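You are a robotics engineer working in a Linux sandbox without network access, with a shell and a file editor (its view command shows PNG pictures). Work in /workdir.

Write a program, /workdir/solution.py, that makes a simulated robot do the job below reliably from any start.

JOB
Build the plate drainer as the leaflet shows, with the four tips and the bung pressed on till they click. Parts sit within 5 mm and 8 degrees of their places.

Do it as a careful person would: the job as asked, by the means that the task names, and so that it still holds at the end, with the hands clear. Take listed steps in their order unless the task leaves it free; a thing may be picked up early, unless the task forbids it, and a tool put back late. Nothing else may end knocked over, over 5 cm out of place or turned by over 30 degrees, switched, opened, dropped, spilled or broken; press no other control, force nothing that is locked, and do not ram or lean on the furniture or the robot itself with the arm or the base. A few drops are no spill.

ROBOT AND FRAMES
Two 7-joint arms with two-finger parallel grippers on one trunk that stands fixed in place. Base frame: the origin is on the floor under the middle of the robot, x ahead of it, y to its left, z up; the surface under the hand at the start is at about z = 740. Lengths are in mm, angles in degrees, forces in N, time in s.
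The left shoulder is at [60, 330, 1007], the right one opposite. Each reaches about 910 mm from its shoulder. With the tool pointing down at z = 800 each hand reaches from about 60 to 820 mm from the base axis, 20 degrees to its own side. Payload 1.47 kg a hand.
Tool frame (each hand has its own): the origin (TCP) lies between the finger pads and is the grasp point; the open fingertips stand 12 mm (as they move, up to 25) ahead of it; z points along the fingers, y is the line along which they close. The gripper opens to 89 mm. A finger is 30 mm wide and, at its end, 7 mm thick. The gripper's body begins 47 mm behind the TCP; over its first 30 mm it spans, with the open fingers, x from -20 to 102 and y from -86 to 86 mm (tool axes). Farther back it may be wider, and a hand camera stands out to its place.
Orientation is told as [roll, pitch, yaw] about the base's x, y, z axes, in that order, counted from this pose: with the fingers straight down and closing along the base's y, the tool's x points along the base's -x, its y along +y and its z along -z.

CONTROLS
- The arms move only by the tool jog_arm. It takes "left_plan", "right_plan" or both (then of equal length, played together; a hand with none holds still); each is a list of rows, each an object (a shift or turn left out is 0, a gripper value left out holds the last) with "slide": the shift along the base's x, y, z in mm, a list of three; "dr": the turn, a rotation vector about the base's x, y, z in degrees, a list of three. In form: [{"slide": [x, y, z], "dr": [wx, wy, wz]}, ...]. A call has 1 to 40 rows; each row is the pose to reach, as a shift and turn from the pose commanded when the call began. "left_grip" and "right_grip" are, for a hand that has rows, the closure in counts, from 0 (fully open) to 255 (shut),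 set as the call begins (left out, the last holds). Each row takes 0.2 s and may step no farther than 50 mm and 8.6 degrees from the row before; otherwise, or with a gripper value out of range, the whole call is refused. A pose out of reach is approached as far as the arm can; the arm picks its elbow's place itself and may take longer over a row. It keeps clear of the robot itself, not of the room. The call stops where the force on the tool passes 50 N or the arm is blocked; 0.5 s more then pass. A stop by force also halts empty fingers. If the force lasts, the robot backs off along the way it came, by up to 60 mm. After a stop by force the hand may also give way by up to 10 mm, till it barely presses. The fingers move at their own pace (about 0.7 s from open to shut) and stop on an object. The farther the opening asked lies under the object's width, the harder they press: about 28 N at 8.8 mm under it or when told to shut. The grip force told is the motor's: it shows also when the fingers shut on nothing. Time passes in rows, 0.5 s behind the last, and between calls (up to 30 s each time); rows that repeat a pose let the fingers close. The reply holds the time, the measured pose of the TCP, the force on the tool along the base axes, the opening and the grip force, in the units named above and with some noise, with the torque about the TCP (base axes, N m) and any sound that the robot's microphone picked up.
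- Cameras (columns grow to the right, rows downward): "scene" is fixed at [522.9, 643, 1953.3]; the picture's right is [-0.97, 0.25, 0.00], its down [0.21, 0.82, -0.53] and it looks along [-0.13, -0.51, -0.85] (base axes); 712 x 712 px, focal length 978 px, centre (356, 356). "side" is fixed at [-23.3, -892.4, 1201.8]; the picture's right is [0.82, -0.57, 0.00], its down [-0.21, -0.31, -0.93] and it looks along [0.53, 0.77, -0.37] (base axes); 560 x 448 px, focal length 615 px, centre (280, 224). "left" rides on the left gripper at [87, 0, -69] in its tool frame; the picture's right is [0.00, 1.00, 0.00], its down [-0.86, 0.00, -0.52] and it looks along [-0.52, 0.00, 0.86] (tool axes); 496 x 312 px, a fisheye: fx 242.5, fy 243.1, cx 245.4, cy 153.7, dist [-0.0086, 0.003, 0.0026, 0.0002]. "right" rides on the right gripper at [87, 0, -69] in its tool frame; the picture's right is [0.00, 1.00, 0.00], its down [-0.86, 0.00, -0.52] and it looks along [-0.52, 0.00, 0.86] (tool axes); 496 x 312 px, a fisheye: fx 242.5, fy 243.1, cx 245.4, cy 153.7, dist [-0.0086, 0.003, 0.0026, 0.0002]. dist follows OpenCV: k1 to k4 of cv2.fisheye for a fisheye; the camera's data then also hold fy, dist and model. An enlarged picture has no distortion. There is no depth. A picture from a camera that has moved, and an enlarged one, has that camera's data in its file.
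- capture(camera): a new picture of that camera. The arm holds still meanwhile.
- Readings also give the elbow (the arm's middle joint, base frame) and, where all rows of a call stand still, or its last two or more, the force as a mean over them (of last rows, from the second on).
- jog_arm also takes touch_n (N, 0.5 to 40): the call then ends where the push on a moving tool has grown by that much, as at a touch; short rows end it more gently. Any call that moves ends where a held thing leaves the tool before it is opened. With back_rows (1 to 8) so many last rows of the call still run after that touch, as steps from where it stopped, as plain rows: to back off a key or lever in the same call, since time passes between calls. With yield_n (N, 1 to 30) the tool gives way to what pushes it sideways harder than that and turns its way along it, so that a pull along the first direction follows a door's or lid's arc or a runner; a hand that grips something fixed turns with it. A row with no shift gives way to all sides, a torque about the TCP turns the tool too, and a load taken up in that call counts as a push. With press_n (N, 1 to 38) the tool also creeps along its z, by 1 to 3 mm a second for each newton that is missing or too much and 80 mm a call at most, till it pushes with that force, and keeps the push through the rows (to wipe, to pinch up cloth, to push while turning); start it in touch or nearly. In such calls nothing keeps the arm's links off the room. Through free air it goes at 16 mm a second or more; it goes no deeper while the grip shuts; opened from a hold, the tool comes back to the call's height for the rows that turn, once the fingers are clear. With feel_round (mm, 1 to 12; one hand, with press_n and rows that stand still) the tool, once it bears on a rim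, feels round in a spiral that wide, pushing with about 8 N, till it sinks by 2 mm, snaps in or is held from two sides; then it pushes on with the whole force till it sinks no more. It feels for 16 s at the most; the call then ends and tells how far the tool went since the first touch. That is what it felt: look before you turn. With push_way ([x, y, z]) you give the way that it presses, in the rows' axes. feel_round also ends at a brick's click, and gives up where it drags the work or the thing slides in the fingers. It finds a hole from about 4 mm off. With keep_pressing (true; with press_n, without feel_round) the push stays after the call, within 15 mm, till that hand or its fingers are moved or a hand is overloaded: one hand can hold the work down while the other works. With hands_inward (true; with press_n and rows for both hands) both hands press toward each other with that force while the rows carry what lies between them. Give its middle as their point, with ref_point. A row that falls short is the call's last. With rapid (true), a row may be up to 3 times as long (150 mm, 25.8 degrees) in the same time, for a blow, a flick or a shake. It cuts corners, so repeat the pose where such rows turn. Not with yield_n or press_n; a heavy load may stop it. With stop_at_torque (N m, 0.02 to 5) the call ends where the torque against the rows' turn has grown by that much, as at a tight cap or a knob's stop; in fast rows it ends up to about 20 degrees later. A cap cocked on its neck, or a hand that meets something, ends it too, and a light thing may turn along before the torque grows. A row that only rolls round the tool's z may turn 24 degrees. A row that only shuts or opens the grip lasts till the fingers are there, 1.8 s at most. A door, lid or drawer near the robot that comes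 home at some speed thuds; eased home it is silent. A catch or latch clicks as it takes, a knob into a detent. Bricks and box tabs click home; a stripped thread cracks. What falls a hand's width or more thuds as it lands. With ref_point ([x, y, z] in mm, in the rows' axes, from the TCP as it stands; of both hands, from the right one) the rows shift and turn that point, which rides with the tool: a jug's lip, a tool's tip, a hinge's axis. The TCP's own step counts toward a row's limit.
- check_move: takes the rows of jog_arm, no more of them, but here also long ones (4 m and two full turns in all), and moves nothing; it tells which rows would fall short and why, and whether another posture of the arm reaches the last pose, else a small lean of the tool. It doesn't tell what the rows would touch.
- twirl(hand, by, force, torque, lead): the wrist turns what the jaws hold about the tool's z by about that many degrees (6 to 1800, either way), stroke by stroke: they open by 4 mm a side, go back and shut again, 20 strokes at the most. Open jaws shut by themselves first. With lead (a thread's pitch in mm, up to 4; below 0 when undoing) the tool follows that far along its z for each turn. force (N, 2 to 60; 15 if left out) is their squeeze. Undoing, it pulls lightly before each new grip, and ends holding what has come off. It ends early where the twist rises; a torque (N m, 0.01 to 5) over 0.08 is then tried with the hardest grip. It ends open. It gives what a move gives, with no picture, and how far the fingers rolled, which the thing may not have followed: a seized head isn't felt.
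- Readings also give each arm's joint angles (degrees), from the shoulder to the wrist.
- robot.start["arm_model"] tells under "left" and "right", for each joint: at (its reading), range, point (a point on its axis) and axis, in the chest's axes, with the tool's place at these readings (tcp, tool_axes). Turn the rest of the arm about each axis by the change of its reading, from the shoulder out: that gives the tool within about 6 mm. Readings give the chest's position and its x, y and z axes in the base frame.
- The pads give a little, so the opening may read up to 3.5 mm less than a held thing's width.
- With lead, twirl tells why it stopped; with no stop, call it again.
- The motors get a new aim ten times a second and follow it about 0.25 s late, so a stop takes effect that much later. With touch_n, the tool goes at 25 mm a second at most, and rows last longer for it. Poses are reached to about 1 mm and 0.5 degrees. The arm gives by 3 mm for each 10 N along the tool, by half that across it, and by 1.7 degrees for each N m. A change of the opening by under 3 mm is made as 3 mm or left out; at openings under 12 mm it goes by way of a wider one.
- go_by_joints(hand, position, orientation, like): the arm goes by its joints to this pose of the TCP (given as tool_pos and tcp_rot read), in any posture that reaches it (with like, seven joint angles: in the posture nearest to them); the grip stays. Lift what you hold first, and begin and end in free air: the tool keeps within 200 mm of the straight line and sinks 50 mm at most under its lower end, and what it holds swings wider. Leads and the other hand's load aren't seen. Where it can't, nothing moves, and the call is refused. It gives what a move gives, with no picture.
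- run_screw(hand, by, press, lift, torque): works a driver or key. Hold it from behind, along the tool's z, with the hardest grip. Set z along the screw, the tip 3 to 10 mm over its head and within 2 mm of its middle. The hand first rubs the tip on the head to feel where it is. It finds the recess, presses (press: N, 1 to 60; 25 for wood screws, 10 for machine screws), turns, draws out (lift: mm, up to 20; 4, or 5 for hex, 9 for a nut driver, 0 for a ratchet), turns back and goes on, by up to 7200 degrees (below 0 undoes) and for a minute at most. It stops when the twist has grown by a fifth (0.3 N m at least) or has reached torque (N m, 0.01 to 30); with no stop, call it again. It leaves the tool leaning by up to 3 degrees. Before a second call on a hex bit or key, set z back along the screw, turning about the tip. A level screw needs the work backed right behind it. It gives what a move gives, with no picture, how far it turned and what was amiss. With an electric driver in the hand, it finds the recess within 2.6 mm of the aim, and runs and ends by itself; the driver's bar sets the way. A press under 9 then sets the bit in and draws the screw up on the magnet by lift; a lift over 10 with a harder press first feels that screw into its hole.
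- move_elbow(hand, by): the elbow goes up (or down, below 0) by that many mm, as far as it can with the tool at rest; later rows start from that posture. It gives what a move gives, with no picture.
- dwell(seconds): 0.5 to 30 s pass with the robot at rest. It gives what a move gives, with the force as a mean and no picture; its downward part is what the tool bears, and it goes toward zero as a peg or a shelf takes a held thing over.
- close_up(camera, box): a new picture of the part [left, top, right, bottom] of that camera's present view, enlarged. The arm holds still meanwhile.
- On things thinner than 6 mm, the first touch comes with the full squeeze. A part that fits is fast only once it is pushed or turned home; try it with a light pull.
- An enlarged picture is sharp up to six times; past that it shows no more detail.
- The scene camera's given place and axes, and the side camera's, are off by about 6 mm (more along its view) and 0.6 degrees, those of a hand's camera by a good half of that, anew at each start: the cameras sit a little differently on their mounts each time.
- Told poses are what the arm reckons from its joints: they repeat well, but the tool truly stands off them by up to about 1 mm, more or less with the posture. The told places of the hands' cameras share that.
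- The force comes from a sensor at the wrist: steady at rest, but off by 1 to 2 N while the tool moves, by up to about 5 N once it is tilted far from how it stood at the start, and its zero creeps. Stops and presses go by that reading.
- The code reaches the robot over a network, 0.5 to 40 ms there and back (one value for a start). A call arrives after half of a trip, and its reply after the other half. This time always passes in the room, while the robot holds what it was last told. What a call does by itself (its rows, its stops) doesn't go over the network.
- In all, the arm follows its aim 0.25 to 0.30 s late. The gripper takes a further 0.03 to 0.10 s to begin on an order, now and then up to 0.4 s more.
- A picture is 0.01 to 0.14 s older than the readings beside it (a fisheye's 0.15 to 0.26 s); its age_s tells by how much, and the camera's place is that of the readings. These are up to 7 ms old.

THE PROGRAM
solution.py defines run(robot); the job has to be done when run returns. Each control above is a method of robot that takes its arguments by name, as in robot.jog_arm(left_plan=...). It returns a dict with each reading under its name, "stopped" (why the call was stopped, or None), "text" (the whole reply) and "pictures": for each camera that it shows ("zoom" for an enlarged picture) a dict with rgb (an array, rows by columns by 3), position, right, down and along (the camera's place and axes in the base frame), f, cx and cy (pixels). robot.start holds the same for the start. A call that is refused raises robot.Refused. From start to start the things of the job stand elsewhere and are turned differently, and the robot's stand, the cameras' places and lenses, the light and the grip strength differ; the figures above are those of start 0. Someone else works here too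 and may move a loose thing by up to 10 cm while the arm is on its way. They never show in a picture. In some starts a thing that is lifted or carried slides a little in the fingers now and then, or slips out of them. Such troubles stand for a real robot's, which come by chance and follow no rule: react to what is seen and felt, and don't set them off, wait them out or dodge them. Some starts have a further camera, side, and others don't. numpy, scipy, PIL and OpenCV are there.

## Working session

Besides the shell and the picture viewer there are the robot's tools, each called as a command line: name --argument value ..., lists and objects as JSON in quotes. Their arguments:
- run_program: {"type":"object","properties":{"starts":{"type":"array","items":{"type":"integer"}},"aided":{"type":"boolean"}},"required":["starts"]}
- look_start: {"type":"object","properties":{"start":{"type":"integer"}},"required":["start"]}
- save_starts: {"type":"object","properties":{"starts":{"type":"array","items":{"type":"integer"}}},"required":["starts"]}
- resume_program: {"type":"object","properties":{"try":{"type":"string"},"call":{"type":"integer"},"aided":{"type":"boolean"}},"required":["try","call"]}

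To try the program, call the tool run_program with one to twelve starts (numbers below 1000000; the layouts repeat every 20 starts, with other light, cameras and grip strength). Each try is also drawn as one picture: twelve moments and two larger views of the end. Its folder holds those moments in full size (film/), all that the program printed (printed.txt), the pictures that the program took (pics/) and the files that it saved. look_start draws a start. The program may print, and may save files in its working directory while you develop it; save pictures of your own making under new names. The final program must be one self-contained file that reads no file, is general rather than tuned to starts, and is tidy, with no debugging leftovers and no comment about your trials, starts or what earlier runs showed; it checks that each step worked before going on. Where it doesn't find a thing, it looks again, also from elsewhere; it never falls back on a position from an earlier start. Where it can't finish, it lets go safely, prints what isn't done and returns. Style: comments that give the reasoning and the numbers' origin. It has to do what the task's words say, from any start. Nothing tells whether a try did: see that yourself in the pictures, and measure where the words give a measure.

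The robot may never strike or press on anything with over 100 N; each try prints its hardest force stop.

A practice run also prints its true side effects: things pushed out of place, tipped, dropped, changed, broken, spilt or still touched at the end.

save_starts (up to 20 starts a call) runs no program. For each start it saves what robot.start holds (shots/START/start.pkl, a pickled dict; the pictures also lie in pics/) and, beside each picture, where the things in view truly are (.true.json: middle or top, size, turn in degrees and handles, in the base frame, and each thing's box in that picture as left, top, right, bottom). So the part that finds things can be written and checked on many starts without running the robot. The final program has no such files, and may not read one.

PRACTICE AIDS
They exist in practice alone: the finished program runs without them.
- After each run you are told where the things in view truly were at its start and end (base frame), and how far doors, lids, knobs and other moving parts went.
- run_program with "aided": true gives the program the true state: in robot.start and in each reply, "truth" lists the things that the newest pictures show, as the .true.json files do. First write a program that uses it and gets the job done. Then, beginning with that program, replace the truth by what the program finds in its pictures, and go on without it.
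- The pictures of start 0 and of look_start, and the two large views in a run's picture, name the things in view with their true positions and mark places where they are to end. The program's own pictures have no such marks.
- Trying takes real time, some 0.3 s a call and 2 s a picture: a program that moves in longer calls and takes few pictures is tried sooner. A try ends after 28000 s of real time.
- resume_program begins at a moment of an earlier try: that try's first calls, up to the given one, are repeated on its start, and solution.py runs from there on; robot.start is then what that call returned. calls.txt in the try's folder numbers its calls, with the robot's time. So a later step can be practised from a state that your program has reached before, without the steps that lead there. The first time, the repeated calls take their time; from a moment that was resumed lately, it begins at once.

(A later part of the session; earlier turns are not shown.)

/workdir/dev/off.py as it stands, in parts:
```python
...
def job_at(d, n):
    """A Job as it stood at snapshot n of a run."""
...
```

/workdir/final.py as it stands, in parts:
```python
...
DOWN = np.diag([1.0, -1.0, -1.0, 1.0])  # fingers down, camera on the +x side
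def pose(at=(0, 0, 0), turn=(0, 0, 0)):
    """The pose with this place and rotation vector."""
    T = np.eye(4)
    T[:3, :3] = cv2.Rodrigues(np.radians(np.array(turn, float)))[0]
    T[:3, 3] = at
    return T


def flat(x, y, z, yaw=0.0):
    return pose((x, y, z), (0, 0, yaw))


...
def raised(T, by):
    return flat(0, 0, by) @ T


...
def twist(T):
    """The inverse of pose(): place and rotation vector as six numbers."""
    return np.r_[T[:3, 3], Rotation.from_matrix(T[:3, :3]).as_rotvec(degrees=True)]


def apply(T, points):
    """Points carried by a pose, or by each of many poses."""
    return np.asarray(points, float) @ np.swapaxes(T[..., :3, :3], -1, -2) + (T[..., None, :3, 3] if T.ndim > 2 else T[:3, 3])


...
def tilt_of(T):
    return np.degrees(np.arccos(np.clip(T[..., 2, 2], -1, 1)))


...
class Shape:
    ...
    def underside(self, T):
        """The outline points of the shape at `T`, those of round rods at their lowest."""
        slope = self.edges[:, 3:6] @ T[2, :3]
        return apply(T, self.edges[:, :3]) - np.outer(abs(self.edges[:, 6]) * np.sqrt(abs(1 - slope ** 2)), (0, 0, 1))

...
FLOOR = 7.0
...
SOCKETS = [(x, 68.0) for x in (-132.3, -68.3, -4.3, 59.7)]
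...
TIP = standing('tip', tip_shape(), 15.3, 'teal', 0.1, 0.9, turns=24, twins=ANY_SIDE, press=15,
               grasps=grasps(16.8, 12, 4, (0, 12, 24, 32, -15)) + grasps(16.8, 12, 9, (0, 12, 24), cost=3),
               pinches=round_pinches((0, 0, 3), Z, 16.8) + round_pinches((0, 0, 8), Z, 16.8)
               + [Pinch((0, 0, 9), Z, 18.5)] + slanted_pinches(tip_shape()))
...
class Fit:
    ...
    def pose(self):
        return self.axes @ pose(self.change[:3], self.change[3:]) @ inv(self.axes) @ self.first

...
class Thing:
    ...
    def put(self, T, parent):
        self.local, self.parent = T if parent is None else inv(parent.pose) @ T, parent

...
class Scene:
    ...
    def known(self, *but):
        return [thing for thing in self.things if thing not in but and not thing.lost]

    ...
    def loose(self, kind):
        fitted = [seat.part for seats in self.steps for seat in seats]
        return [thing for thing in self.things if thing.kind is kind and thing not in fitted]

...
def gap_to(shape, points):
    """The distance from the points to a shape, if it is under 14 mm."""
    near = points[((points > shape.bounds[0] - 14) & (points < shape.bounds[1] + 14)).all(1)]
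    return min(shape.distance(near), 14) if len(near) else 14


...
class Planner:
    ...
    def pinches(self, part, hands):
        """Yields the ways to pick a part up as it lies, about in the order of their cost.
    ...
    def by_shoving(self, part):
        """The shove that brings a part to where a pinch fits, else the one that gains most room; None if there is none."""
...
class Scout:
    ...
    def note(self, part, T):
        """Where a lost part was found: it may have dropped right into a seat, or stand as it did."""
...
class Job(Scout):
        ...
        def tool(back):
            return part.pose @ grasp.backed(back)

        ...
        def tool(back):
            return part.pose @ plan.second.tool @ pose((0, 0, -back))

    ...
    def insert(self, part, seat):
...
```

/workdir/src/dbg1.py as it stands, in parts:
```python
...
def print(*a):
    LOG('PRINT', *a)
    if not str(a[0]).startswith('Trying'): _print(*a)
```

```bash
cd /workdir; sed -n 615,716p src/p6_job.py; cat src/p1b_kit.py
```

```text
            part.lost = False
            if not self.measure(part, [hand.look(part.points)], self.play_of(part), 0.3):
                self.doubt(seat)
            elif kind is HOOP:
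                seat.take(part)  # it leans at the least touch

    def doubt(self, *seats):
        for seat in seats:
            if seat.part is not self.base:
                seat.part.put(seat.part.pose, None)
                seat.part.lost, seat.part = True, None

    # ---- step by step

    def held(self):
        """The part that is in a hand, if any. One that has slipped out is lost from now on."""
        for part in self.scene.things:
            if part.grasp and part.parent.opening < part.grasp.width / 2:
                part.put(part.pose, None)
                part.grasp, part.lost = None, True
        return next((part for part in self.scene.things if part.grasp), None)

    def advance(self, seat):
        """Do the next thing that brings a part nearer to this seat."""
        held, lost = self.held(), [thing for thing in self.scene.things if thing.lost]
        if held and (held.fallen or held.tries > 1 or held.kind is not seat.kind and not lost):
            self.set_down(held)
        elif lost:
            self.locate(lost[0])
        elif held:
            self.insert(held, seat)
        elif not self.scene.loose(seat.kind):
            self.find_missing(self.survey(SURVEY))
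            if not self.scene.loose(seat.kind):
                raise Trouble(f'a {seat.kind.name} was not found')
        else:
            plan = self.planner.plan(seat)
            if plan.stroke is not None:
                return self.shove(plan)
            self.pick(plan)
            if plan.taker:
                self.hand_over(plan)
            if plan.taker or plan.via is None:
                self.insert(plan.part, seat)
            else:
                self.set_down(plan.part, plan.via)

    def inspect(self):
        """Look round the whole drainer: a part that is no longer in its seat counts as lost."""
        views = self.circle(self.base.middle + (0, 0, 50), 4)
        if not self.measure_on_table(self.base, views, 0.35):
            return self.find_again(self.base)
        for seat in itertools.chain(*self.scene.steps):
            fit = Fit(seat.kind.shape, seat.part.pose, views, self.play_of(seat.part), seat.part.pose, self.around(seat.part))
            if fit.seen > 12 and fit.support < 0.25:
                self.doubt(seat)

    def fill_seats(self):
        """In the leaflet's order. A part that drops takes two or three steps more, so 25 are ample for one seat."""
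        steps = collections.Counter()
        while seats := self.scene.open_seats():
            steps[seats[0]] += 1
            try:
                self.advance(seats[0])
            except Trouble as trouble:
                steps[seats[0], str(trouble)] += 1
                if steps[seats[0], str(trouble)] > 6:
                    raise
                print(f'Trying again: {trouble}.')
            if steps[seats[0]] > 25:
                raise Hopeless(f'the {seats[0].kind.name} could not be put in')

    def build(self):
        self.fill_seats()
        self.inspect()
        self.fill_seats()

    def withdraw(self):
        """Set down what is still held, if need be right where it is, and take both hands away."""
        with contextlib.suppress(Trouble, Hopeless):
            if part := self.held():
                self.set_down(part)
        with contextlib.suppress(Trouble, Hopeless):
            if part := self.held():
                part.parent.move(raised(part.parent.aim, TABLE - 5 - part.points[:, 2].min()), step=10, touch_n=3)
                self.let_go(part, 30)
        for hand in self.hands:
            with contextlib.suppress(Trouble, Hopeless):
                self.park(hand)


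def run(robot):
    job = Job(robot)
    try:
        job.take_stock()
        job.build()
        print('The plate drainer is built.')
    except (Trouble, Hopeless) as reason:
        missing = collections.Counter(seat.kind.name for seat in job.scene.open_seats())
        print(f'Stopped: {reason}. Not put in:', ', '.join(f'{n} x {name}' for name, n in missing.items()) or 'any part')
    finally:
        job.withdraw()


# ---------------------------------------------------------------- the kit

@dataclass
class Look:
    """How to search for a thing that stands on the table: by its top edges at `height` (with this
    share of the score) and its colour. `merit` lies between what it and its best look-alike score."""
    shape: Shape
    height: float
    colour: str
    edge_share: float
    merit: float
    yaws: range = range(1)


@dataclass(eq=False)
class Grasp:
    """The tool's pose in the part's frame, and the way by which it comes and leaves."""
    tool: np.ndarray
    width: float
    opening: float  # before shutting and after letting go
    cost: float = 0.0
    back: tuple = (0, 0, 1)

    def turned(self, turn):
        return replace(self, tool=turn @ self.tool, back=turn[:3, :3] @ self.back)

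    def backed(self, by):
        return pose(by * np.array(self.back)) @ self.tool


@dataclass(eq=False)
class Kind:
    name: str
    shape: Shape
    look: Look = None
    colour: str = None
    turns: int = 2  # so many turns about z leave it the same; 24 stands for round
    reversible: bool = False  # the same upside down
    twins: tuple = ()  # turns that only a close look tells apart
    slides: tuple = (0,)  # likewise, shifts along its z
    grasps: tuple = ()  # to put it in with
    pinches: tuple = ()  # to pick it up with, however it lies
    press: float = 0.0  # the force that makes it click

    def turned(self, turn, slide=0):
        return pose(self.shape.middle + (0, 0, slide), turn) @ pose(-self.shape.middle)

    def symmetries(self):
        flips = [np.eye(4), self.turned((180, 0, 0))][:1 + self.reversible]
        return np.array([flat(0, 0, 0, 360 * k / self.turns) @ flip for k in range(self.turns) for flip in flips])


def grasps(width, slack, height, leans, places=((0, 0),), cost=0.0):
    """Grasps with the fingertips at `height`, at (x, heading) on the part. Leaning adds up to 120 mm of reach."""
    found = []
    for (x, heading), lean in itertools.product(places, leans):
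        z = max(height, 2.5 + 15.5 * abs(np.sin(np.radians(lean))))  # a leaning finger's corner hangs lower
        tool = tool_pose((x, 0, z), heading, lean) @ pose((0, 0, -fingertip(width)))
        found.append(Grasp(tool, width, width + slack, cost + (lean / 15) ** 2 + (lean < 0) + abs(x) / 25))
    return found


X, Y, Z = np.eye(3)
Pinch = collections.namedtuple('Pinch', 'point axis width cost', defaults=[0])


def round_pinches(point, along, width):
    return [Pinch(point, pose(turn=angle * along)[:3, :3] @ Y, width) for angle in range(0, 180, 5)]


def slanted_pinches(shape):
    """From rim to rim of a small round part, for where the hand has room to turn one way only."""
    found = []
    for tilt, way in itertools.product((22, 45, 68), range(0, 360, 10)):
        axis = (flat(0, 0, 0, way) @ pose(turn=(0, tilt, 0)))[:3, 2]
        found.append(Pinch(shape.middle, axis, round(np.ptp(shape.edges[:, :3] @ axis)), 8))
    return found


def hoop_pinches():
    """On the legs and the lower part of the bow, which leaves the top to the other hand."""
    found = []
    for side in (1, -1):
        found += [pinch for z in (16, 32, 48) for pinch in round_pinches((42 * side, 0, z), Z, 4.8)]
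        found += round_pinches((40.6 * side, 0, 73.5), unit(np.array([-0.26 * side, 0, 0.97])), 6)
    return found


def holder_pinches():
    outside = [Pinch((x, 0, z), Y, 56) for x in (-38, -20, 0, 20, 38) for z in (10, 25, 45, 78)]
    return outside + [Pinch((x, y, z), X, 3) for x in (-46.5, 46.5) for y in (-10, 0, 10) for z in (80, 86)]


def standing(name, shape, *look, **more):
    look = Look(shape, *look)
    return Kind(name, shape, look, look.colour, **more)


ANY_SIDE = [(0, 180, 0)] + [tilt * flat(0, 0, 0, way)[:3, 0] for tilt in (55, 90, 140) for way in range(0, 360, 30)]

LEAFLET = standing('leaflet', leaflet_shape(), 1, 'grey', 0.3, 1.15, range(-40, 41, 2))
BASE = standing('base', base_shape(), 16.3, 'grey', 0.7, 1.35, range(0, 360, 3))
RAIL = standing('rail', rail_shape(), 21.3, 'wood', 0.5, 1.35, range(0, 180, 2), reversible=True,
                twins=[(roll, 0, 0) for roll in range(20, 180, 20)], grasps=grasps(22, 12, 13, (0,), [(x, 0) for x in (0, -30, 30)]),
                pinches=[Pinch((x, 0, 10.7) + off * (Y + Z - axis), axis, 22)
                         for x in (-95, -70, -45, -20, 20, 45, 70, 95) for axis in (Y, Z) for off in (0, 8, -8)])
HOOP = Kind('hoop', hoop_shape(), grasps=grasps(4.8, 11, 95, (0,)) + grasps(4.8, 11, 95, (12,), cost=2), pinches=hoop_pinches())
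BUNG = standing('bung', bung_shape(), 21, 'dark', 0.3, 0.55, turns=24, twins=ANY_SIDE, press=24,
                grasps=grasps(24, 13, 12, (0, 15, -15)),
                pinches=round_pinches((0, 0, 4), Z, 15.2) + round_pinches((0, 0, 15), Z, 24)
                + [Pinch((0, 0, 10.5), Z, 21.5)] + slanted_pinches(bung_shape()))
PRONG = Kind('prong', prong_shape(), colour='wood', turns=24, twins=[(180, 0, 0)], slides=(0, -8, 8),
             grasps=grasps(10, 13, 80, (0, 12, 24, 34)),
             pinches=[pinch for z in (12, 30, 48, 70, 92) for pinch in round_pinches((0, 0, z), Z, 10)])
TIP = standing('tip', tip_shape(), 15.3, 'teal', 0.1, 0.9, turns=24, twins=ANY_SIDE, press=15,
               grasps=grasps(16.8, 12, 4, (0, 12, 24, 32, -15)) + grasps(16.8, 12, 9, (0, 12, 24), cost=3),
               pinches=round_pinches((0, 0, 3), Z, 16.8) + round_pinches((0, 0, 8), Z, 16.8)
               + [Pinch((0, 0, 9), Z, 18.5)] + slanted_pinches(tip_shape()))
HOLDER = standing('holder', holder_shape(), 87.3, 'teal', 0.6, 1.2, range(0, 180, 4), twins=[(0, 90, 0)],
                  grasps=grasps(56, 12, 70, (0, 15, 30), [(x, 0) for x in (0, -25, 25)])
                  + grasps(3, 14, 70, (0, 15, 30), [(-46.5, 90), (46.5, 90)], cost=1.0), pinches=holder_pinches())
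DIVIDER = Kind('divider', divider_shape(), colour='grey', reversible=True, grasps=grasps(4, 12, 88, (0, 15, 28)),
               pinches=[Pinch((0, 0, z), X, 48) for z in (15, 33, 50, 68, 86)]
               + [Pinch((x, 0, z), Y, 4) for x in (-16, 16) for z in (10, 35, 66, 91)])


def stand(part, size, slots, *look):
    """A stand is searched for with its parts in it."""
    look = Look(stand_shape(*size, part.shape, slots), *look, range(0, 180, 3))
    return Kind(part.name + ' stand', stand_shape(*size), look, 'wood'), 1, part, slots


# What stands on the table beside the base: its kind and number, and the parts that it holds with their places.
KIT = [(LEAFLET, 1, None, ()), (RAIL, 2, None, ()), (HOLDER, 1, None, ()),
       stand(HOOP, (56, 100, 27), [(0, 34 * (k - 2.5)) for k in range(6)], 27, 'wood', 0.5, 1.2),
       stand(PRONG, (20, 90, 24.7), [(0, 44 * (k - 1.5)) for k in range(4)], 24.7, 'wood', 0.6, 1.2),
       stand(DIVIDER, (32, 30, 22.4), [(0, -18), (0, 18)], 105, 'grey', 0.75, 1.1),
       (BUNG, 1, None, ()), (TIP, 4, None, ())]
```

```bash
cd /workdir; sed -n 215,377p src/p1_geom.py
```

```text
        box.solids = np.r_[self.middle, np.maximum(self.bounds[1] - self.middle + grow, 0.1), 0][None]
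        return np.random.default_rng(0).choice(box.skin(2.0), count)


# The kit's sizes were measured in enlarged pictures from several sides. A part's origin is the
# middle of its underside. The base's x runs toward its pocket, its y toward its sockets. Nearly
# all edges have a 1 mm chamfer, so outlines are drawn that much under the true tops.
FLOOR = 7.0
STAND_FLOOR = 4.0
SOCKETS = [(x, 68.0) for x in (-132.3, -68.3, -4.3, 59.7)]
DRAIN = (124.3, 68.0)
POCKET = (116.4, -36.2)
RAIL_SEATS = [(-38.0, 2.0), (-38.0, -82.0)]
RAIL_HOLES = [30.0 * (k - 2.5) for k in range(6)]


def base_shape():
    s = Shape()
    s.walls(0, 0, 160, 106, 0, 16.3, 4.5)
    s.solid(0, 0, 160, 106, 0, FLOOR - 1)
    for (x, y), inner, outer, top in [(at, 5.7, 9.55, 28) for at in SOCKETS] + [(DRAIN, 7.4, 12.9, 17.2)]:
        s.rod(x, y, outer, FLOOR, top)
        s.ring(x, y, top, inner)
        s.ring(x, y, top, outer)
    for (x, y), end in itertools.product(RAIL_SEATS, (-98, 98)):
        s.rod(x + end, y, 3.9, FLOOR, 22)
        s.ring(x + end, y, 22.7, 3.2)
    s.walls(*POCKET, 31.7, 51.7, 0, 18.5, 2.4)
    return s


def rail_shape():
    s = Shape()
    s.block(0, 0, 110.2, 11, 0, 21.3)
    for (x, radius), z in itertools.product([(x, 3.0) for x in RAIL_HOLES] + [(-98, 4.5), (98, 4.5)], (0, 21.3)):
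        s.ring(x, 0, z, radius)
    return s


def hoop_shape():
    s = Shape(3.0)
    a = (np.arange(40) + 0.5) * np.pi / 40
    arc = np.c_[42 * np.cos(a), 0 * a, 62.6 + 42 * np.sin(a)]
    s.curve(arc, np.c_[-np.sin(a), 0 * a, np.cos(a)], 2.4)
    for x, _, z in arc:
        s.solid(x, 0, 2.4, 2.4, z - 2.4, z + 2.4, 3)
    for x in (-42, 42):
        s.rod(x, 0, 2.4, 0, 62.6)
        s.ring(x, 0, 0.3, 2.4)
    return s


def bung_shape():
    s = Shape(1.5)
    s.rod(0, 0, 7.6, 1, 9.5)
    s.rod(0, 0, 12, 9.5, 21)
    for z, radius in ((1, 7.6), (9.5, 12), (21, 12)):
        s.ring(0, 0, z, radius)
    return s


def prong_shape():
    s = Shape(2.5)
    s.rod(0, 0, 5, 0.8, 103.3)
    s.rod(0, 0, 3.45, 103.3, 113)
    for z, radius in ((0.8, 5), (103.3, 5), (113, 3.45)):
        s.ring(0, 0, z, radius)
    return s


def tip_shape():
    s = Shape(1.5)
    s.rod(0, 0, 8.2, 0.8, 15.3)
    s.solid(0, 0, 4.2, 4.2, 15.3, 18.5, 2)
    for z, radius in ((0.8, 3.5), (0.8, 8.2), (15.3, 8.2), (18.5, 4.2)):
        s.ring(0, 0, z, radius)
    return s


def holder_shape():
    s = Shape()
    s.walls(0, 0, 47.9, 27.9, 0, 87.3, 2.7)
    s.solid(0, 0, 47.9, 27.9, 0, 3)
    s.rect(0, 0, 0, 47.9, 27.9)
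    s.corners(0, 0, 47.9, 27.9, 0, 87.3)
    return s


def mouth_shape():
    """The inner rim of the holder's open end."""
    s = Shape(opaque=False)
    s.rect(0, 0, 87.3, 45.2, 25.2)
    return s


def divider_shape():
    s = Shape(2.0)
    s.block(0, 0, 24, 1.95, 0, 101.4)
    return s


def stand_shape(half_x, half_y, top, part=None, slots=()):
    """A wooden stand; with `part`, the outlines of those that it holds are added."""
    s = Shape()
    s.block(0, 0, half_x, half_y, 0, top)
    for x, y in slots if part else ():
        s.edges = np.vstack([s.edges, part.edges[::2] + (x, y, STAND_FLOOR, 0, 0, 0, 0)])
    return s


def leaflet_shape():
    """An A3 card that leans back by 30 degrees from its lower edge, with its prop behind it."""
    s = Shape(8.0, opaque=False)
    s.line((0, -214, 1), (0, 214, 1))
    for y in (-214, 214):
        s.line((0, y, 1), (150, y, 260))
        s.line((1, y, 1), (40, y, 1))
    for x in np.arange(0, 150, 7.5):
        s.solid((x + 180) / 2, 0, (180 - x) / 2, 214, 0, 1.73 * x + 8)
    return s


def fingertip(opening):
    """How far the fingertips stand ahead of the TCP: the linkage swings them back as it opens."""
    return np.interp(opening, (0, 16, 36.8, 58, 72, 88.8), (25.0, 25.7, 25.05, 21.9, 18.4, 12.76))


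def gripper_shape(opening):
    """The hand in its tool frame: edges of the fingers that its camera sees, and all its bulk."""
    s = Shape(1.5)
    tip, pad = fingertip(opening), opening / 2 + np.interp(opening, (36.8, 88.8), (0.26, 0.53))
    for side in (1, -1):
        s.line((-10, side * pad, tip - 0.65), (10, side * pad, tip - 0.65))
        s.line((-15.45, side * pad, tip - 30), (-15.45, side * pad, tip - 6))
        s.line((15.45, side * (pad + 7.03), tip - 12), (15.45, side * (pad + 7.03), tip - 5))
        s.line((14.35, side * (pad + 2.6), tip - 0.68), (14.35, side * (pad + 6.2), tip - 0.68))
        s.line((7.26, side * (pad + 14.1), tip - 26), (7.26, side * (pad + 14.1), tip - 12.5))
        s.solid(0, side * (pad + 3.5), 15.5, 3.5, tip - 36, tip)
        s.solid(0, side * (pad + 7), 8, 7.2, tip - 50, tip - 11)
        s.solid(0, side * (pad + 12), 18, 12, tip - 50, tip - 33)
        s.solid(0, side * (pad + 21), 18, 21, -75, tip - 45)
    s.solid(0, 0, 24, 50, -90, -47)
    s.solid(0, 0, 40, 50, -200, -90)
    s.solid(-48, 0, 18, 22, -135, -78)
    return s


@functools.cache
def hand_shape(opening):
    """The gripper with the camera and its strut."""
    s = gripper_shape(opening)
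    s.solid(93, 0, 21, 18, -105, -52)
    s.solid(58, 0, 18, 10, -150, -95)
    return s


@functools.cache
def hand_bulk(opening):
    """Points on the hand's surface, finer on the fingers, and on the ring within which the wrist may lie."""
    s, wrist = hand_shape(opening), Shape()
    for z, radius in ((-189, 76), (-206, 117), (-247, 134), (-288, 117)):
        wrist.ring(0, 0, z, radius)
    return np.vstack([s.skin(), s.skin(3.0, [0, 1, 4, 5]), wrist.edges[::6, :3]])
```

```bash
cd /workdir; cat src/p4_scene.py; cat dev/off.py; cat tmp/m3.py
```

```text
# ---------------------------------------------------------------- what is on the table

CRUISE = TABLE + 143  # an empty hand travels above the tallest part, a prong with its tip (130 mm)


class Thing:
    """Something on the table. It goes along with its parent: a stand, the part it sits in, or a hand."""

    def __init__(self, kind, local, parent=None):
        self.kind, self.local, self.parent = kind, local, parent
        self.lost = False  # it is only somewhere near its pose
        self.fallen = False  # it lies or leans in some way of its own
        self.grasp = None  # while it is held
        self.tries = 0  # to put it in, since it was grasped
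        self.origin = self.pose  # where it was last picked up
        self.shoved_from = []

    @property
    def pose(self):
        return self.local if self.parent is None else self.parent.pose @ self.local

    def put(self, T, parent):
        self.local, self.parent = T if parent is None else inv(parent.pose) @ T, parent

    @property
    def points(self):
        return apply(self.pose, self.kind.shape.edges[:, :3])

    @property
    def middle(self):
        return apply(self.pose, self.kind.shape.middle)


@dataclass(eq=False)
class Seat:
    """Where a part belongs: `locals` on the parts of the seats in `bearers`, `depth` below where it first meets them."""
    kind: Kind
    bearers: list
    locals: list
    depth: float
    part: Thing = None

    @property
    def hosts(self):
        return [seat.part for seat in self.bearers]

    @property
    def pose(self):
        """Upright, even where the host leans: what counts is where the part goes in."""
        entries = [host.pose @ raised(local, self.depth) for host, local in zip(self.hosts, self.locals)]
        return raised(flat(*np.mean([T[:3, 3] for T in entries], axis=0), yaw_of(entries[0])), -self.depth)

    def take(self, part):
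        self.part, part.parent, part.local, part.fallen = part, self.hosts[0], self.locals[0], False

    def holds(self, T):
        """Whether a part at `T` is in this seat: its foot within 3 mm, and leaning by no more than its play allows."""
        off = inv(self.pose) @ T @ self.kind.symmetries
        slack = (12, 12, 3) if self.kind is TIP else 3  # a tip sways with its prong
        return ((norm(off[:, :3, 3] / slack, axis=1) < 1) & (tilt_of(off) < 6) & (abs(yaw_of(off)) < 8)).any()


def leaflet_steps(base):
    """The seats of the leaflet's steps 2 to 8; the base of step 1 stays where it lies."""
    def in_base(kind, places, z, depth, yaw=0):
        return [Seat(kind, [Seat(BASE, [], [], 0, base)], [flat(x, y, z, yaw)], depth) for x, y in places]

    rails, prongs, holder = in_base(RAIL, RAIL_SEATS, FLOOR, 16), in_base(PRONG, SOCKETS, FLOOR, 22), in_base(HOLDER, [POCKET], FLOOR, 12, 90)
    return [rails,
            [Seat(HOOP, list(rails), [flat(x, -42, 0, 90), flat(x, 42, 0, 90)], 22) for x in RAIL_HOLES],
            in_base(BUNG, [DRAIN], 8.5, 9.5),
            prongs,
            [Seat(TIP, [prong], [flat(0, 0, 104)], 10) for prong in prongs],
            holder,
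            [Seat(DIVIDER, holder, [flat(x, 0, 4.5, 90)], 82.5) for x in (-15, 15)]]


class Scene:
    def __init__(self):
        self.things, self.steps = [], []
        self.clutter = np.zeros(GRID.shape[:2], np.uint8)  # where something else lies
        self.safe = np.zeros(GRID.shape[:2], np.uint8)  # where there surely is table

    def known(self, *but):
        return [thing for thing in self.things if thing not in but and not thing.lost]

    def others(self, *but):
        return [(thing.kind.shape, thing.pose) for thing in self.known(*but)]

    def held_by(self, hand):
        return next((thing for thing in self.things if thing.parent is hand), None)

    def loose(self, kind):
        fitted = [seat.part for seats in self.steps for seat in seats]
        return [thing for thing in self.things if thing.kind is kind and thing not in fitted]

    def open_seats(self):
        return [seat for seat in itertools.chain(*self.steps) if seat.part is None]

    def has_room_for(self, kind, T):
        """False where what was seen at `T` is just another part of the kind, which is known to be there."""
        return all(norm(thing.middle - apply(T, kind.shape.middle)) > 9 for thing in self.known() if thing.kind is kind)

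    def sunk(self, shape, T):
        """How deep a shape at `T` would be in the table or in the base's floor."""
        points = shape.underside(T)
        floor = TABLE + FLOOR * (abs(apply(inv(self.things[0].pose), points)[:, :2]) < BASE.shape.bounds[1, :2]).all(1)
        return max((floor - points[:, 2]).max(), 0)

    def map_table(self, views):
        """The table reaches at least as far as the things that stand on it. What is neither table nor kit is clutter."""
        paint(self.safe, np.vstack([thing.points for thing in self.things]), 1)
        table = overhead(views, Look(None, 0, 'grey', 0, 0), self.others())[..., 3]
        covered = np.zeros_like(self.safe)
        for thing in self.things:
            paint(covered, thing.points, 1)
        foreign = np.uint8(table < 0.35) * (1 - widened(covered, 20))
        regions = cv2.connectedComponents(1 - cv2.morphologyEx(foreign, cv2.MORPH_OPEN, np.ones((2, 2))), connectivity=4)[1]
        self.clutter = np.uint8(regions != read(regions, self.things[0].middle))

    def terrain(self, *but, clutter=45):
        """The height of everything; clutter is taken for 45 mm, more than the caps and rings next door have."""
        heights = np.float32(TABLE + clutter * self.clutter)
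        boxes = np.vstack([apply(thing.pose, thing.kind.shape.boxes) for thing in self.known(*but)])
        for box in boxes[np.argsort(boxes[..., 2].max(1))]:
            paint(heights, box, float(box[:, 2].max()))
        return heights

    def risk(self, *but):
        """How bad it would be to drop a part there: by walls and tall things, among hoops, or off the table."""
        terrain, tangle = self.terrain(*but), np.zeros_like(self.safe)
        for thing in self.known(*but):
            if thing.kind in (HOOP, LEAFLET):
                paint(tangle, thing.points, 1)
        layers = [(4.0, tangle, 20), (2.0, terrain > TABLE + 70, 50), (0.7, terrain > TABLE + 12, 15),
                  (1.5, 1 - self.safe, 35), (2.0, 1 - self.safe, 5)]
        return cv2.blur(sum(weight * widened(np.uint8(layer), by) for weight, layer, by in layers), (9, 9))

    def crowding(self, T, opening, but=None):
        """A cost for each thing within 14 mm of the hand; infinite if one would touch it."""
        points = apply(T, hand_bulk(opening))
        if points[:, 2].min() < TABLE + 0.5:
            return np.inf
        depth = (read(self.clutter, points) * (TABLE + 45 - points[:, 2])).max()
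        cost = (depth > 0) * (4 + depth / 8)  # the clutter's height is unknown: the lower, the likelier a touch
        for thing in self.known(but):
            gap = gap_to(thing.kind.shape, apply(inv(thing.pose), points))
            if gap < 1.5:
                return np.inf
            cost += ((14 - gap) / 6) ** 2
        return cost


def gap_to(shape, points):
    """The distance from the points to a shape, if it is under 14 mm."""
    near = points[((points > shape.bounds[0] - 14) & (points < shape.bounds[1] + 14)).all(1)]
    return min(shape.distance(near), 14) if len(near) else 14


def lift_needed(terrain, points):
    """By how much a set of points (or each of many sets) must rise to be above the terrain."""
    return (read(terrain, points) - points[..., 2]).max(-1)


def bulk_of(hand, part):
    """Points on a hand and on what it holds, in the tool frame."""
    points = hand_bulk(round(hand.opening))[::7]
    return points if part is None else np.vstack([points, apply(part.local, part.kind.shape.edges[::3, :3])])


def low_way(scene, hand, part, goal):
    """Rows that carry a part to `goal` 15 mm above all that is on the way.

    Of many curves it takes the one that is short, low and clear of bad places, so that a part that
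    slips out does not fall far and can be picked up again.
    """
    ends, share = hand.numbers([goal]), np.linspace(0, 1, 41)[:, None]
    numbers = ends[0] + ramp(share, 0.15, 0.85) * (ends[1] - ends[0])
    bends = np.random.default_rng(0).normal(size=(2, 240, 1, 2)) * np.linspace(0, 220, 240)[:, None, None]
    poses = np.tile([hand.pose_of(row) for row in numbers], (240, 1, 1, 1))
    poses[..., :2, 3] = ends[0, :2] + share * (ends[1] - ends[0])[:2] + 3 * share * (1 - share) * ((1 - share) * bends[0] + share * bends[1])
    poses[..., 2, 3] += 15 + lift_needed(widened(scene.terrain(part), 12), apply(poses, bulk_of(hand, part)))
    poses[..., 2, 3] = maximum_filter1d(poses[..., 2, 3], 5)  # the arm cuts corners
    carried = apply(poses @ part.local, part.kind.shape.boxes[[0, -1]].reshape(-1, 3))
    weight = 1 + (carried[..., 2].min(-1) - TABLE) / 50 + read(scene.risk(part), carried.mean(-2)) + np.minimum(hand.effort(poses), 200) / 4
    best = poses[(weight[:, 1:] * norm(np.diff(poses[..., :3, 3], axis=1), axis=2)).sum(1).argmin()]
    numbers[:, :3] = best[:, :3, 3]
    numbers[:3, 2], numbers[-3:, 2] = np.maximum(numbers[:3, 2], ends[0, 2]), np.maximum(numbers[-3:, 2], ends[1, 2])
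    return (hand.rows_along(np.array([ends[0], numbers[0]]), 12) + [hand.pose_of(numbers[0])] + hand.rows_along(numbers, 22)
            + [hand.pose_of(numbers[-1])] + hand.rows_along(np.array([numbers[-1], ends[1]]), 18) + [goal])
"""Offline harness: loads the program's sources and the saved views of a run."""
import pickle, glob, time, json, sys, os
def build(*names):
    return ''.join(open('/workdir/src/%s.py' % n).read() for n in names)
exec(compile(build('p1_geom', 'p1b_kit', 'p2_view', 'p2b_search', 'p2c_hunt', 'p3_hand', 'p4_scene', 'p5_plan', 'p6_job'), 'lib', 'exec'))
np.set_printoptions(suppress=True, precision=2, linewidth=170)
class FH: pass
def pk(d, name):
    if os.path.exists(d + '/%s.pkl' % name): return pickle.load(open(d + '/%s.pkl' % name, 'rb'))
    out = []
    with open(d + '/%s.pks' % name, 'rb') as f:
        while f.peek(1): out.append(pickle.load(f))
    return out
def load(d):
    L = pk(d, 'views'); H = {}; V = []
    for n, e in enumerate(L):
        h = H.get(e['hand'])
        if h is None:
            h = H[e['hand']] = FH(); h.name = e['hand']; h.mount = e['mount']; h.grey = np.array([128., 128, 128]); h.told = e['mount']
        h.pose, h.opening = e['tool'], e['opening']
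        v = View(h, dict(e['pic'], rgb=cv2.imread(d + '/v%03d.png' % n)[:, :, ::-1].copy())); v.tag = e['tag']; v.n = n; v.e = e; V.append(v)
    return H, V
def truth(st):
    T = {}
    for f in glob.glob('/workdir/shots/%d/pics/*.true.json' % (st % 20)):
        for t in json.load(open(f))['things']: T[t['name'], tuple(t['centre'])] = t
    return list(T.values())
def draw(v, items, sc=1.5):
    im = cv2.resize(v.rgb[:, :, ::-1], None, fx=sc, fy=sc, interpolation=cv2.INTER_CUBIC)
    for k, (s, T) in enumerate(items):
        for q in Outline(v, s, T, T, []).pixels:
            cv2.circle(im, tuple((((q + .5) * sc - .5) * 16).astype(int)), 12, [(0, 0, 255), (0, 255, 0), (255, 0, 255), (0, 255, 255)][k % 4], -1, cv2.LINE_AA, 4)
    return im
def sheet(ims, cols, name='/workdir/tmp/a.png'):
    h = max(i.shape[0] for i in ims); w = max(i.shape[1] for i in ims)
    M = np.zeros((-(-len(ims) // cols) * h, cols * w, 3), np.uint8)
    for k, i in enumerate(ims): M[k // cols * h:k // cols * h + i.shape[0], k % cols * w:k % cols * w + i.shape[1]] = i
    cv2.imwrite(name, M)
RUNS = sorted(glob.glob('/workdir/runs/00[78]_start*'), key=lambda d: int(d.split('start')[1]))

KINDS = {k.name: k for k in [LEAFLET, BASE, RAIL, HOOP, BUNG, PRONG, TIP, HOLDER, DIVIDER] + [s[0] for s in KIT if s[2]]}
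class Rb:
    class Refused(Exception): pass
def job_at(d, n):
    """A Job as it stood at snapshot n of a run."""
    S = pk(d, 'snaps')[n]; r = Rb(); r.start = pickle.load(open('/workdir/shots/0/start.pkl', 'rb')); j = Job(r); sc = j.scene
    for k in ('clutter', 'safe'): setattr(sc, k, np.unpackbits(S[k])[:GRID[..., 0].size].reshape(GRID.shape[:2]))
    for e in S['things']:
        t = Thing(KINDS[e['kind']], e['pose']); t.lost, t.fallen = e['lost'], e['fallen']; sc.things.append(t)
    j.base = sc.things[0]; sc.steps = leaflet_steps(j.base); seats = list(itertools.chain(*sc.steps))
    for e, t in zip(S['things'], sc.things):
        pass
    for kind in (RAIL, HOOP, BUNG, PRONG, TIP, HOLDER, DIVIDER):
        for e, t in zip(S['things'], sc.things):
            if e['seat'] is not None and t.kind is kind: min([s for s in seats if s.kind is kind and all(s.hosts)], key=lambda s: norm(apply(s.pose, kind.shape.middle) - t.middle)).part = t
    return j, S
import sys; sys.path.insert(0, "/workdir"); from dev.off import *
j,S=job_at('runs/035_start13',int(sys.argv[1]))
part=j.scene.loose(HOLDER)[0]
t=time.time(); p=j.planner.by_shoving(part); print(part.middle, p.hand.name, p.cost, p.stroke, tilt_of(part.pose@p.grasp.tool@DOWN), time.time()-t)
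```

```bash
cd /workdir; grep -H "Stopped" runs/02[4-9]*/printed.txt runs/03*/printed.txt | cut -c1-200; echo; grep -c "" runs/036_start75/log.txt; grep -n -i "note\|shove\|plan" runs/036_start75/log.txt | tail -40 | cut -c1-220; cat src/dbg1.py
```

```text
runs/026_start11/printed.txt:Stopped: the left hand keeps running into something. Not put in: 1 x prong, 3 x tip, 1 x holder, 2 x divider
runs/031_start59/printed.txt:Stopped: the base was not found again. Not put in: 1 x holder, 2 x divider
runs/033_start75/printed.txt:Stopped: the fingers did not shut on the holder. Not put in: 1 x holder, 2 x divider
runs/035_start12/printed.txt:Stopped: the holder does not go in. Not put in: 1 x holder, 2 x divider
runs/035_start13/printed.txt:Stopped: the holder is nowhere to be seen. Not put in: 1 x holder, 2 x divider
runs/036_start75/printed.txt:Stopped: the tip could not be put in. Not put in: 1 x tip, 1 x holder, 2 x divider

1246
888:== plan tip t=862
890:   plan right cost 33.3 lean 147 at [501.0, 45.0, 764.0] w 0 world lean 7 SHOVE [-15.  -3.   0.] 3.9s
891:== shove tip t=862
894:   look v167 right shove tip
924:== plan tip t=918
926:   plan right cost 44.3 lean 136 at [500.0, 46.0, 764.0] w 0 world lean 25 SHOVE [-15.   2.   0.] 4.1s
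927:== shove tip t=918
930:   look v175 right shove tip
960:== plan tip t=974
962:   plan right cost 53.8 lean 146 at [500.0, 46.0, 764.0] w 0 world lean 15 SHOVE [-15.   3.   0.] 3.4s
963:== shove tip t=974
966:   look v183 right shove tip
996:== plan tip t=1028
998:   plan right cost 66.0 lean 151 at [500.0, 46.0, 764.0] w 0 world lean 15 SHOVE [-14.  -4.   0.] 4.0s
999:== shove tip t=1028
1001:   look v191 right shove tip
1031:== plan tip t=1078
1033:   plan right cost 77.3 lean 148 at [500.0, 45.0, 764.0] w 0 world lean 15 SHOVE [-15.   3.   0.] 4.0s
1034:== shove tip t=1078
1036:   look v199 right shove tip
1066:== plan tip t=1129
1068:   plan right cost 87.9 lean 148 at [500.0, 46.0, 764.0] w 0 world lean 15 SHOVE [-15.  -3.   0.] 3.9s
1069:== shove tip t=1129
1071:   look v207 right shove tip
1101:== plan tip t=1179
1103:   plan right cost 93.7 lean 140 at [500.0, 46.0, 764.0] w 0 world lean 25 SHOVE [-15.   3.   0.] 4.2s
1104:== shove tip t=1179
1107:   look v215 right shove tip
1137:== plan tip t=1235
1139:   plan right cost 109.1 lean 148 at [501.0, 46.0, 765.0] w 0 world lean 15 SHOVE [-14.   5.   0.] 3.6s
1140:== shove tip t=1235
1143:   look v223 right shove tip
1173:== plan tip t=1290
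1175:   plan right cost 119.0 lean 147 at [500.0, 46.0, 764.0] w 0 world lean 7 SHOVE [-15.  -3.   0.] 3.7s
1176:== shove tip t=1290
1178:   look v231 right shove tip
1208:== plan tip t=1339
1210:   plan left cost 119.5 lean 139 at [500.0, 46.0, 764.0] w 0 world lean 25 SHOVE [-15.   3.   0.] 3.7s
1211:== shove tip t=1339
1215:   look v239 left shove tip
import traceback
_fit = Fit.__init__
QUIET = [0]
def fit_init(self, shape, T, views, play, axes=None, others=()):
    _fit(self, shape, T, views, play, axes, others)
    if not QUIET[0]:
        name = next((k.name for k in ALLK if k.shape is shape), 'other')
        LOG('     fit', name, [getattr(v, 'n', -1) for v in views], 'sup %.2f n %d' % (self.support, self.seen), np.round(self.change, 1).tolist())
        FITS.append(dict(name=name, T=T, views=[getattr(v, 'n', -1) for v in views], play=play, axes=self.axes, out=self.pose, support=self.support,
                         others=[(next((k.name for k in ALLK if k.shape is s), None), w) for s, w in others]))
        DUMP('fits', FITS[-1])
FITS = []
Fit.__init__ = fit_init
ALLK = [LEAFLET, BASE, RAIL, HOOP, BUNG, PRONG, TIP, HOLDER, DIVIDER] + [s[0] for s in KIT if s[2]]
_search = search
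def search(look, views, count, others, *a, **k):
    QUIET[0] += 1; r = _search(look, views, count, others, *a, **k); QUIET[0] -= 1
    LOG('  search', look.colour, look.height, [('%.2f/%.2f' % (m, f.support), np.round(twist(f.pose)).astype(int).tolist()) for m, f in r])
    return r
def _wrap(name, C=None):
    C = C or Job; f = getattr(C, name)
    def g(self, *a, **k):
        kind = next((x.kind.name for x in a if hasattr(x, 'kind')), '') or next((x.part.kind.name for x in a if isinstance(x, Plan)), '')
        TAG[0] = name + ' ' + kind
        LOG('==', name, kind, 't=%.0f' % self.hands[0].state['t'])
        t0 = time.process_time()
        if name in ('locate', 'plan', 'inspect'): snap(name)
        try: r = f(self, *a, **k)
        except Trouble as t: LOG('!! TROUBLE in', name, t); raise
        if isinstance(r, Plan): LOG('   plan', r.hand.name, 'cost %.1f' % r.cost, 'lean %.0f' % tilt_of(r.grasp.tool @ DOWN), 'at', np.round(r.part.pose[:3, 3]).tolist(), 'w', r.grasp.width, 'world lean %.0f' % tilt_of(r.part.pose @ r.grasp.tool @ DOWN), 'SHOVE %s' % np.round(r.stroke) if r.stroke is not None else 'HANDOVER' if r.taker else 'SETDOWN' if r.via is not None else '', '%.1fs' % (time.process_time() - t0))
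        return r
    setattr(C, name, g)
for _n in ('calibrate', 'survey', 'pick', 'insert', 'find_again', 'locate', 'hand_over', 'set_down', 'inspect', 'shove'): _wrap(_n)
_wrap('plan', Planner)
JOB, SNAPS = [], []
_init = Job.__init__
def init(self, robot): _init(self, robot); JOB.append(self)
Job.__init__ = init
def snap(name):
    j = JOB[0]; sc = j.scene; seats = list(itertools.chain(*sc.steps))
    SNAPS.append(dict(what=name, view=len(VIEWS), grey={h.name: h.grey for h in j.hands}, hands=[h.pose for h in j.hands], clutter=np.packbits(sc.clutter), safe=np.packbits(sc.safe),
        things=[dict(kind=t.kind.name, pose=t.pose, lost=t.lost, fallen=t.fallen, stand=t.parent is not None, seat=next((k for k, s in enumerate(seats) if s.part is t), None)) for t in sc.things]))
    DUMP('snaps', SNAPS[-1]); LOG('   snap', len(SNAPS) - 1)
_guesses = Volume.guesses
def guesses(self, count):
    r = _guesses(self, count); LOG('   guesses', [('%.2f' % s, np.round(apply(T, self.kind.shape.middle)).astype(int).tolist()) for s, T in r]); return r
Volume.guesses = guesses
_ff = fit_fallen
def fit_fallen(kind, T, views, others, shift, twins=()):
    QUIET[0] += 1; r = _ff(kind, T, views, others, shift, twins); QUIET[0] -= 1
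    LOG('     fallen', kind.name, [v.n for v in views], 'sup %.2f n %d' % (r.support, r.seen), np.round(apply(r.pose, kind.shape.middle), 1).tolist(), 'tilt %.0f' % tilt_of(r.pose))
    FITS.append(dict(name=kind.name, views=[v.n for v in views], out=r.pose, support=r.support)); DUMP('fits', FITS[-1])
    return r
_note = Job.note
def note(self, part, T):
    _note(self, part, T); LOG('   FOUND', part.kind.name, np.round(part.middle).tolist(), 'tilt %.0f' % tilt_of(T), 'seated' if part.parent else 'fallen' if part.fallen else 'standing')
Job.note = note
_soh = shift_over_hole
def shift_over_hole(*a):
    r = _soh(*a); LOG('   LEG', r); return r
_lower = Job.lower
def lower(self, hand, T, depth, *a):
    r = _lower(self, hand, T, depth, *a); LOG('   LOWER touched', bool(r[0]), 'left %.1f of %.1f' % (r[1], depth)); return r
Job.lower = lower
_run = run
def run(robot):
    try: _run(robot)
    except Exception: LOG(traceback.format_exc()); print(traceback.format_exc()[-700:])
_print = print
def print(*a):
    LOG('PRINT', *a)
    if not str(a[0]).startswith('Trying'): _print(*a)
```

```bash
cd /workdir; grep -n "snap" runs/036_start75/log.txt | tail -28 | head -6; cat > tmp/m4.py <<'EOF'
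import sys; sys.path.insert(0, "/workdir"); from dev.off import *
S=pk('runs/036_start75','snaps')
n=[k for k,s in enumerate(S) if s['what']=='plan' and any(t['fallen'] and t['kind']=='tip' for t in s['things'])][0]
j,S=job_at('runs/036_start75',n)
part=[t for t in j.scene.loose(TIP) if t.fallen][0]
print(n,'base',twist(j.base.pose),'tip in base',apply(inv(j.base.pose),part.middle))
prongs=[s.part for s in j.scene.steps[3]]; tips=[s.part for s in j.scene.steps[4]]
print([t is not None for t in tips])
for r in range(0,4):
  for out in itertools.combinations(range(4),r):
    for k in range(4):
        prongs[k].lost = k in out
        if tips[k]: tips[k].lost = k in out
    t=time.time(); p=next(j.planner.pinches(part,j.hands),None)
    print(out, None if p is None else (round(p[1].cost,1), p[1].hand.name, round(tilt_of(part.pose@p[1].grasp.tool@DOWN))), '%.1fs'%(time.time()-t))
EOF
python3 tmp/m4.py
```

```text
737:   snap 17
762:   l t690.6 n8 [508.9, 60.1, 881.2] hd-22 ln15 miss [4.7, 0.5, 7.2, -0.0, 0.4, 0.0] F [-0.2, -0.4, 13.9] op 16.8 J[20, 26, 12, 94, -3, 73, 10] P[527, 2, 73, 6] {'press_n': 15.0, 'push_way': [0, 0, -1]} ['heard: snap']
772:   snap 18
792:   snap 19
816:   snap 20
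830:   snap 21
20 base [431.    70.16 740.55  -0.17   0.07 -97.36] tip in base [20.16 68.96 16.24]
[True, True, True, False]
() None 0.8s
(0,) None 0.7s
(1,) None 0.8s
(2,) (np.float64(8.7), 'right', 14) 0.5s
(3,) (np.float64(12.3), 'left', 14) 0.4s
(0, 1) (np.float64(43.1), 'left', 53) 0.8s
(0, 2) (np.float64(8.7), 'right', 14) 0.5s
(0, 3) (np.float64(12.3), 'left', 14) 0.4s
(1, 2) (np.float64(8.7), 'right', 14) 0.5s
(1, 3) (np.float64(12.3), 'left', 14) 0.4s
(2, 3) (np.float64(7.6), 'left', 11) 0.5s
(0, 1, 2) (np.float64(8.7), 'right', 14) 0.5s
(0, 1, 3) (np.float64(12.3), 'left', 14) 0.3s
(0, 2, 3) (np.float64(7.6), 'left', 11) 0.5s
(1, 2, 3) (np.float64(7.6), 'left', 11) 0.5s
```

```bash
cd /workdir; cat > tmp/m5.py <<'EOF'
import sys; sys.path.insert(0, "/workdir"); from dev.off import *
rng=np.random.default_rng(int(sys.argv[1])); res=collections.Counter()
runs=sorted(glob.glob('runs/036_start*'))
for it in range(int(sys.argv[2])):
    d=runs[rng.integers(len(runs))]; S=pk(d,'snaps'); k=rng.integers(4)
    ns=[i for i,s in enumerate(S) if s['what']=='plan' and sum(t['kind']=='tip' and t['seat'] is not None for t in s['things'])==k and sum(t['kind']=='prong' and t['seat'] is not None for t in s['things'])==4]
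    j,_=job_at(d,ns[0]); part=j.scene.loose(TIP)[0]; B=j.base.pose
    while True:
        p=np.array(SOCKETS[k])+rng.normal(size=2)*35
        if abs(p[0])>146 or abs(p[1])>92: continue
        tilt=rng.choice([0,90,90,90,143,180]); T=flat(*p,0,rng.uniform(0,360))@pose(turn=(0,tilt,0))@pose(-TIP.shape.middle)
        T=raised(T,FLOOR-TIP.shape.underside(T)[:,2].min()); T=B@T
        pts=apply(T,TIP.shape.edges[:,:3]); pts=pts[pts[:,2]>B[2,3]+FLOOR+1.5]
        if all(gap_to(t.kind.shape,apply(inv(t.pose),pts))>0.3 for t in j.scene.known(part)): break
    part.lost=True; j.note(part,T); pl=j.planner
    direct=next(pl.pinches(part,j.hands),None)
    out='pinch'
    if direct is None:
        plan=pl.by_shoving(part); where=part.pose; sh=None
        if plan is not None:
            part.put(plan.via,None); sh=next(pl.pinches(part,j.hands),None); part.put(where,None)
        prongs=[s.part for s in j.scene.steps[3]]; rem=0
        for r in (1,2):
            for o in itertools.combinations(range(k,4),r):
                for q in o: prongs[q].lost=True
                ok=next(pl.pinches(part,j.hands),None)
                for q in o: prongs[q].lost=False
                if ok: rem=r; break
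            if rem: break
        out='shove=%s remove=%d'%('none' if plan is None else 'futile' if sh is None else 'ok%d'%norm(plan.stroke), rem)
    res[out]+=1
    print(d[-7:],k,np.round(p),tilt,out,flush=True)
print(res)
EOF
(python3 tmp/m5.py 1 45 > tmp/o1.txt &  python3 tmp/m5.py 2 45 > tmp/o2.txt; wait); grep -hv "pinch$" tmp/o1.txt tmp/o2.txt
```

```text
start89 2 [24. 80.] 143 shove=ok40 remove=1
start95 3 [41. 88.] 90 shove=futile remove=0
start85 0 [-97. -27.] 90 shove=none remove=0
start93 1 [-101.   65.] 143 shove=futile remove=1
start87 0 [-116.   32.] 90 shove=ok15 remove=1
start91 2 [-91.  90.] 143 shove=ok15 remove=0
start93 2 [-34.  57.] 143 shove=none remove=1
start88 2 [-44.  30.] 90 shove=ok70 remove=1
start88 2 [-36.  54.] 180 shove=futile remove=1
start92 2 [13. 74.] 90 shove=futile remove=1
start95 0 [-137.   27.] 90 shove=ok25 remove=1
start85 3 [15. 86.] 0 shove=none remove=0
start95 3 [72. 82.] 90 shove=ok25 remove=1
start92 1 [-93.  29.] 0 shove=ok69 remove=0
start88 1 [-99.  71.] 0 shove=futile remove=1
start94 3 [35. 42.] 180 shove=ok99 remove=1
start85 2 [-36.  83.] 143 shove=none remove=1
start75 1 [-105.   36.] 90 shove=ok70 remove=1
Counter({'pinch': 27, 'shove=futile remove=1': 4, 'shove=none remove=0': 2, 'shove=none remove=1': 2, 'shove=ok70 remove=1': 2, 'shove=ok25 remove=1': 2, 'shove=ok40 remove=1': 1, 'shove=futile remove=0': 1, 'shove=ok15 remove=1': 1, 'shove=ok15 remove=0': 1, 'shove=ok69 remove=0': 1, 'shove=ok99 remove=1': 1})
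start94 1 [-87.  54.] 90 shove=none remove=1
start89 3 [38. 72.] 180 shove=ok14 remove=1
start87 1 [-39.  73.] 90 shove=futile remove=1
start92 2 [-44.  53.] 90 shove=futile remove=2
start94 0 [-98.  60.] 143 shove=ok15 remove=1
start87 0 [-90.  71.] 143 shove=none remove=1
start93 3 [34. 85.] 90 shove=futile remove=0
start90 2 [-14.  44.] 90 shove=ok40 remove=2
start93 0 [-137.   36.] 90 shove=ok100 remove=1
start87 2 [-34.  60.] 90 shove=none remove=1
start92 0 [-138.   34.] 143 shove=ok39 remove=1
start88 0 [-125.   33.] 90 shove=ok15 remove=1
start92 3 [50. 88.] 90 shove=futile remove=0
start95 2 [14. 71.] 180 shove=ok14 remove=1
start91 0 [-145.   32.] 90 shove=ok24 remove=0
start87 3 [ 5. 34.] 0 shove=ok99 remove=0
start75 1 [-40. -26.] 0 shove=none remove=0
start75 0 [-40.  54.] 90 shove=ok15 remove=1
start92 0 [-77.  89.] 90 shove=none remove=2
start75 1 [-53.  54.] 90 shove=futile remove=1
start88 1 [-103.   75.] 90 shove=futile remove=1
start88 2 [31. 84.] 0 shove=ok40 remove=1
start91 1 [-34.  61.] 90 shove=ok24 remove=1
start87 3 [56. 87.] 0 shove=futile remove=0
Counter({'pinch': 21, 'shove=none remove=1': 3, 'shove=futile remove=1': 3, 'shove=ok15 remove=1': 3, 'shove=futile remove=0': 3, 'shove=ok14 remove=1': 2, 'shove=futile remove=2': 1, 'shove=ok40 remove=2': 1, 'shove=ok100 remove=1': 1, 'shove=ok39 remove=1': 1, 'shove=ok24 remove=0': 1, 'shove=ok99 remove=0': 1, 'shove=none remove=0': 1, 'shove=none remove=2': 1, 'shove=ok40 remove=1': 1, 'shove=ok24 remove=1': 1})
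```

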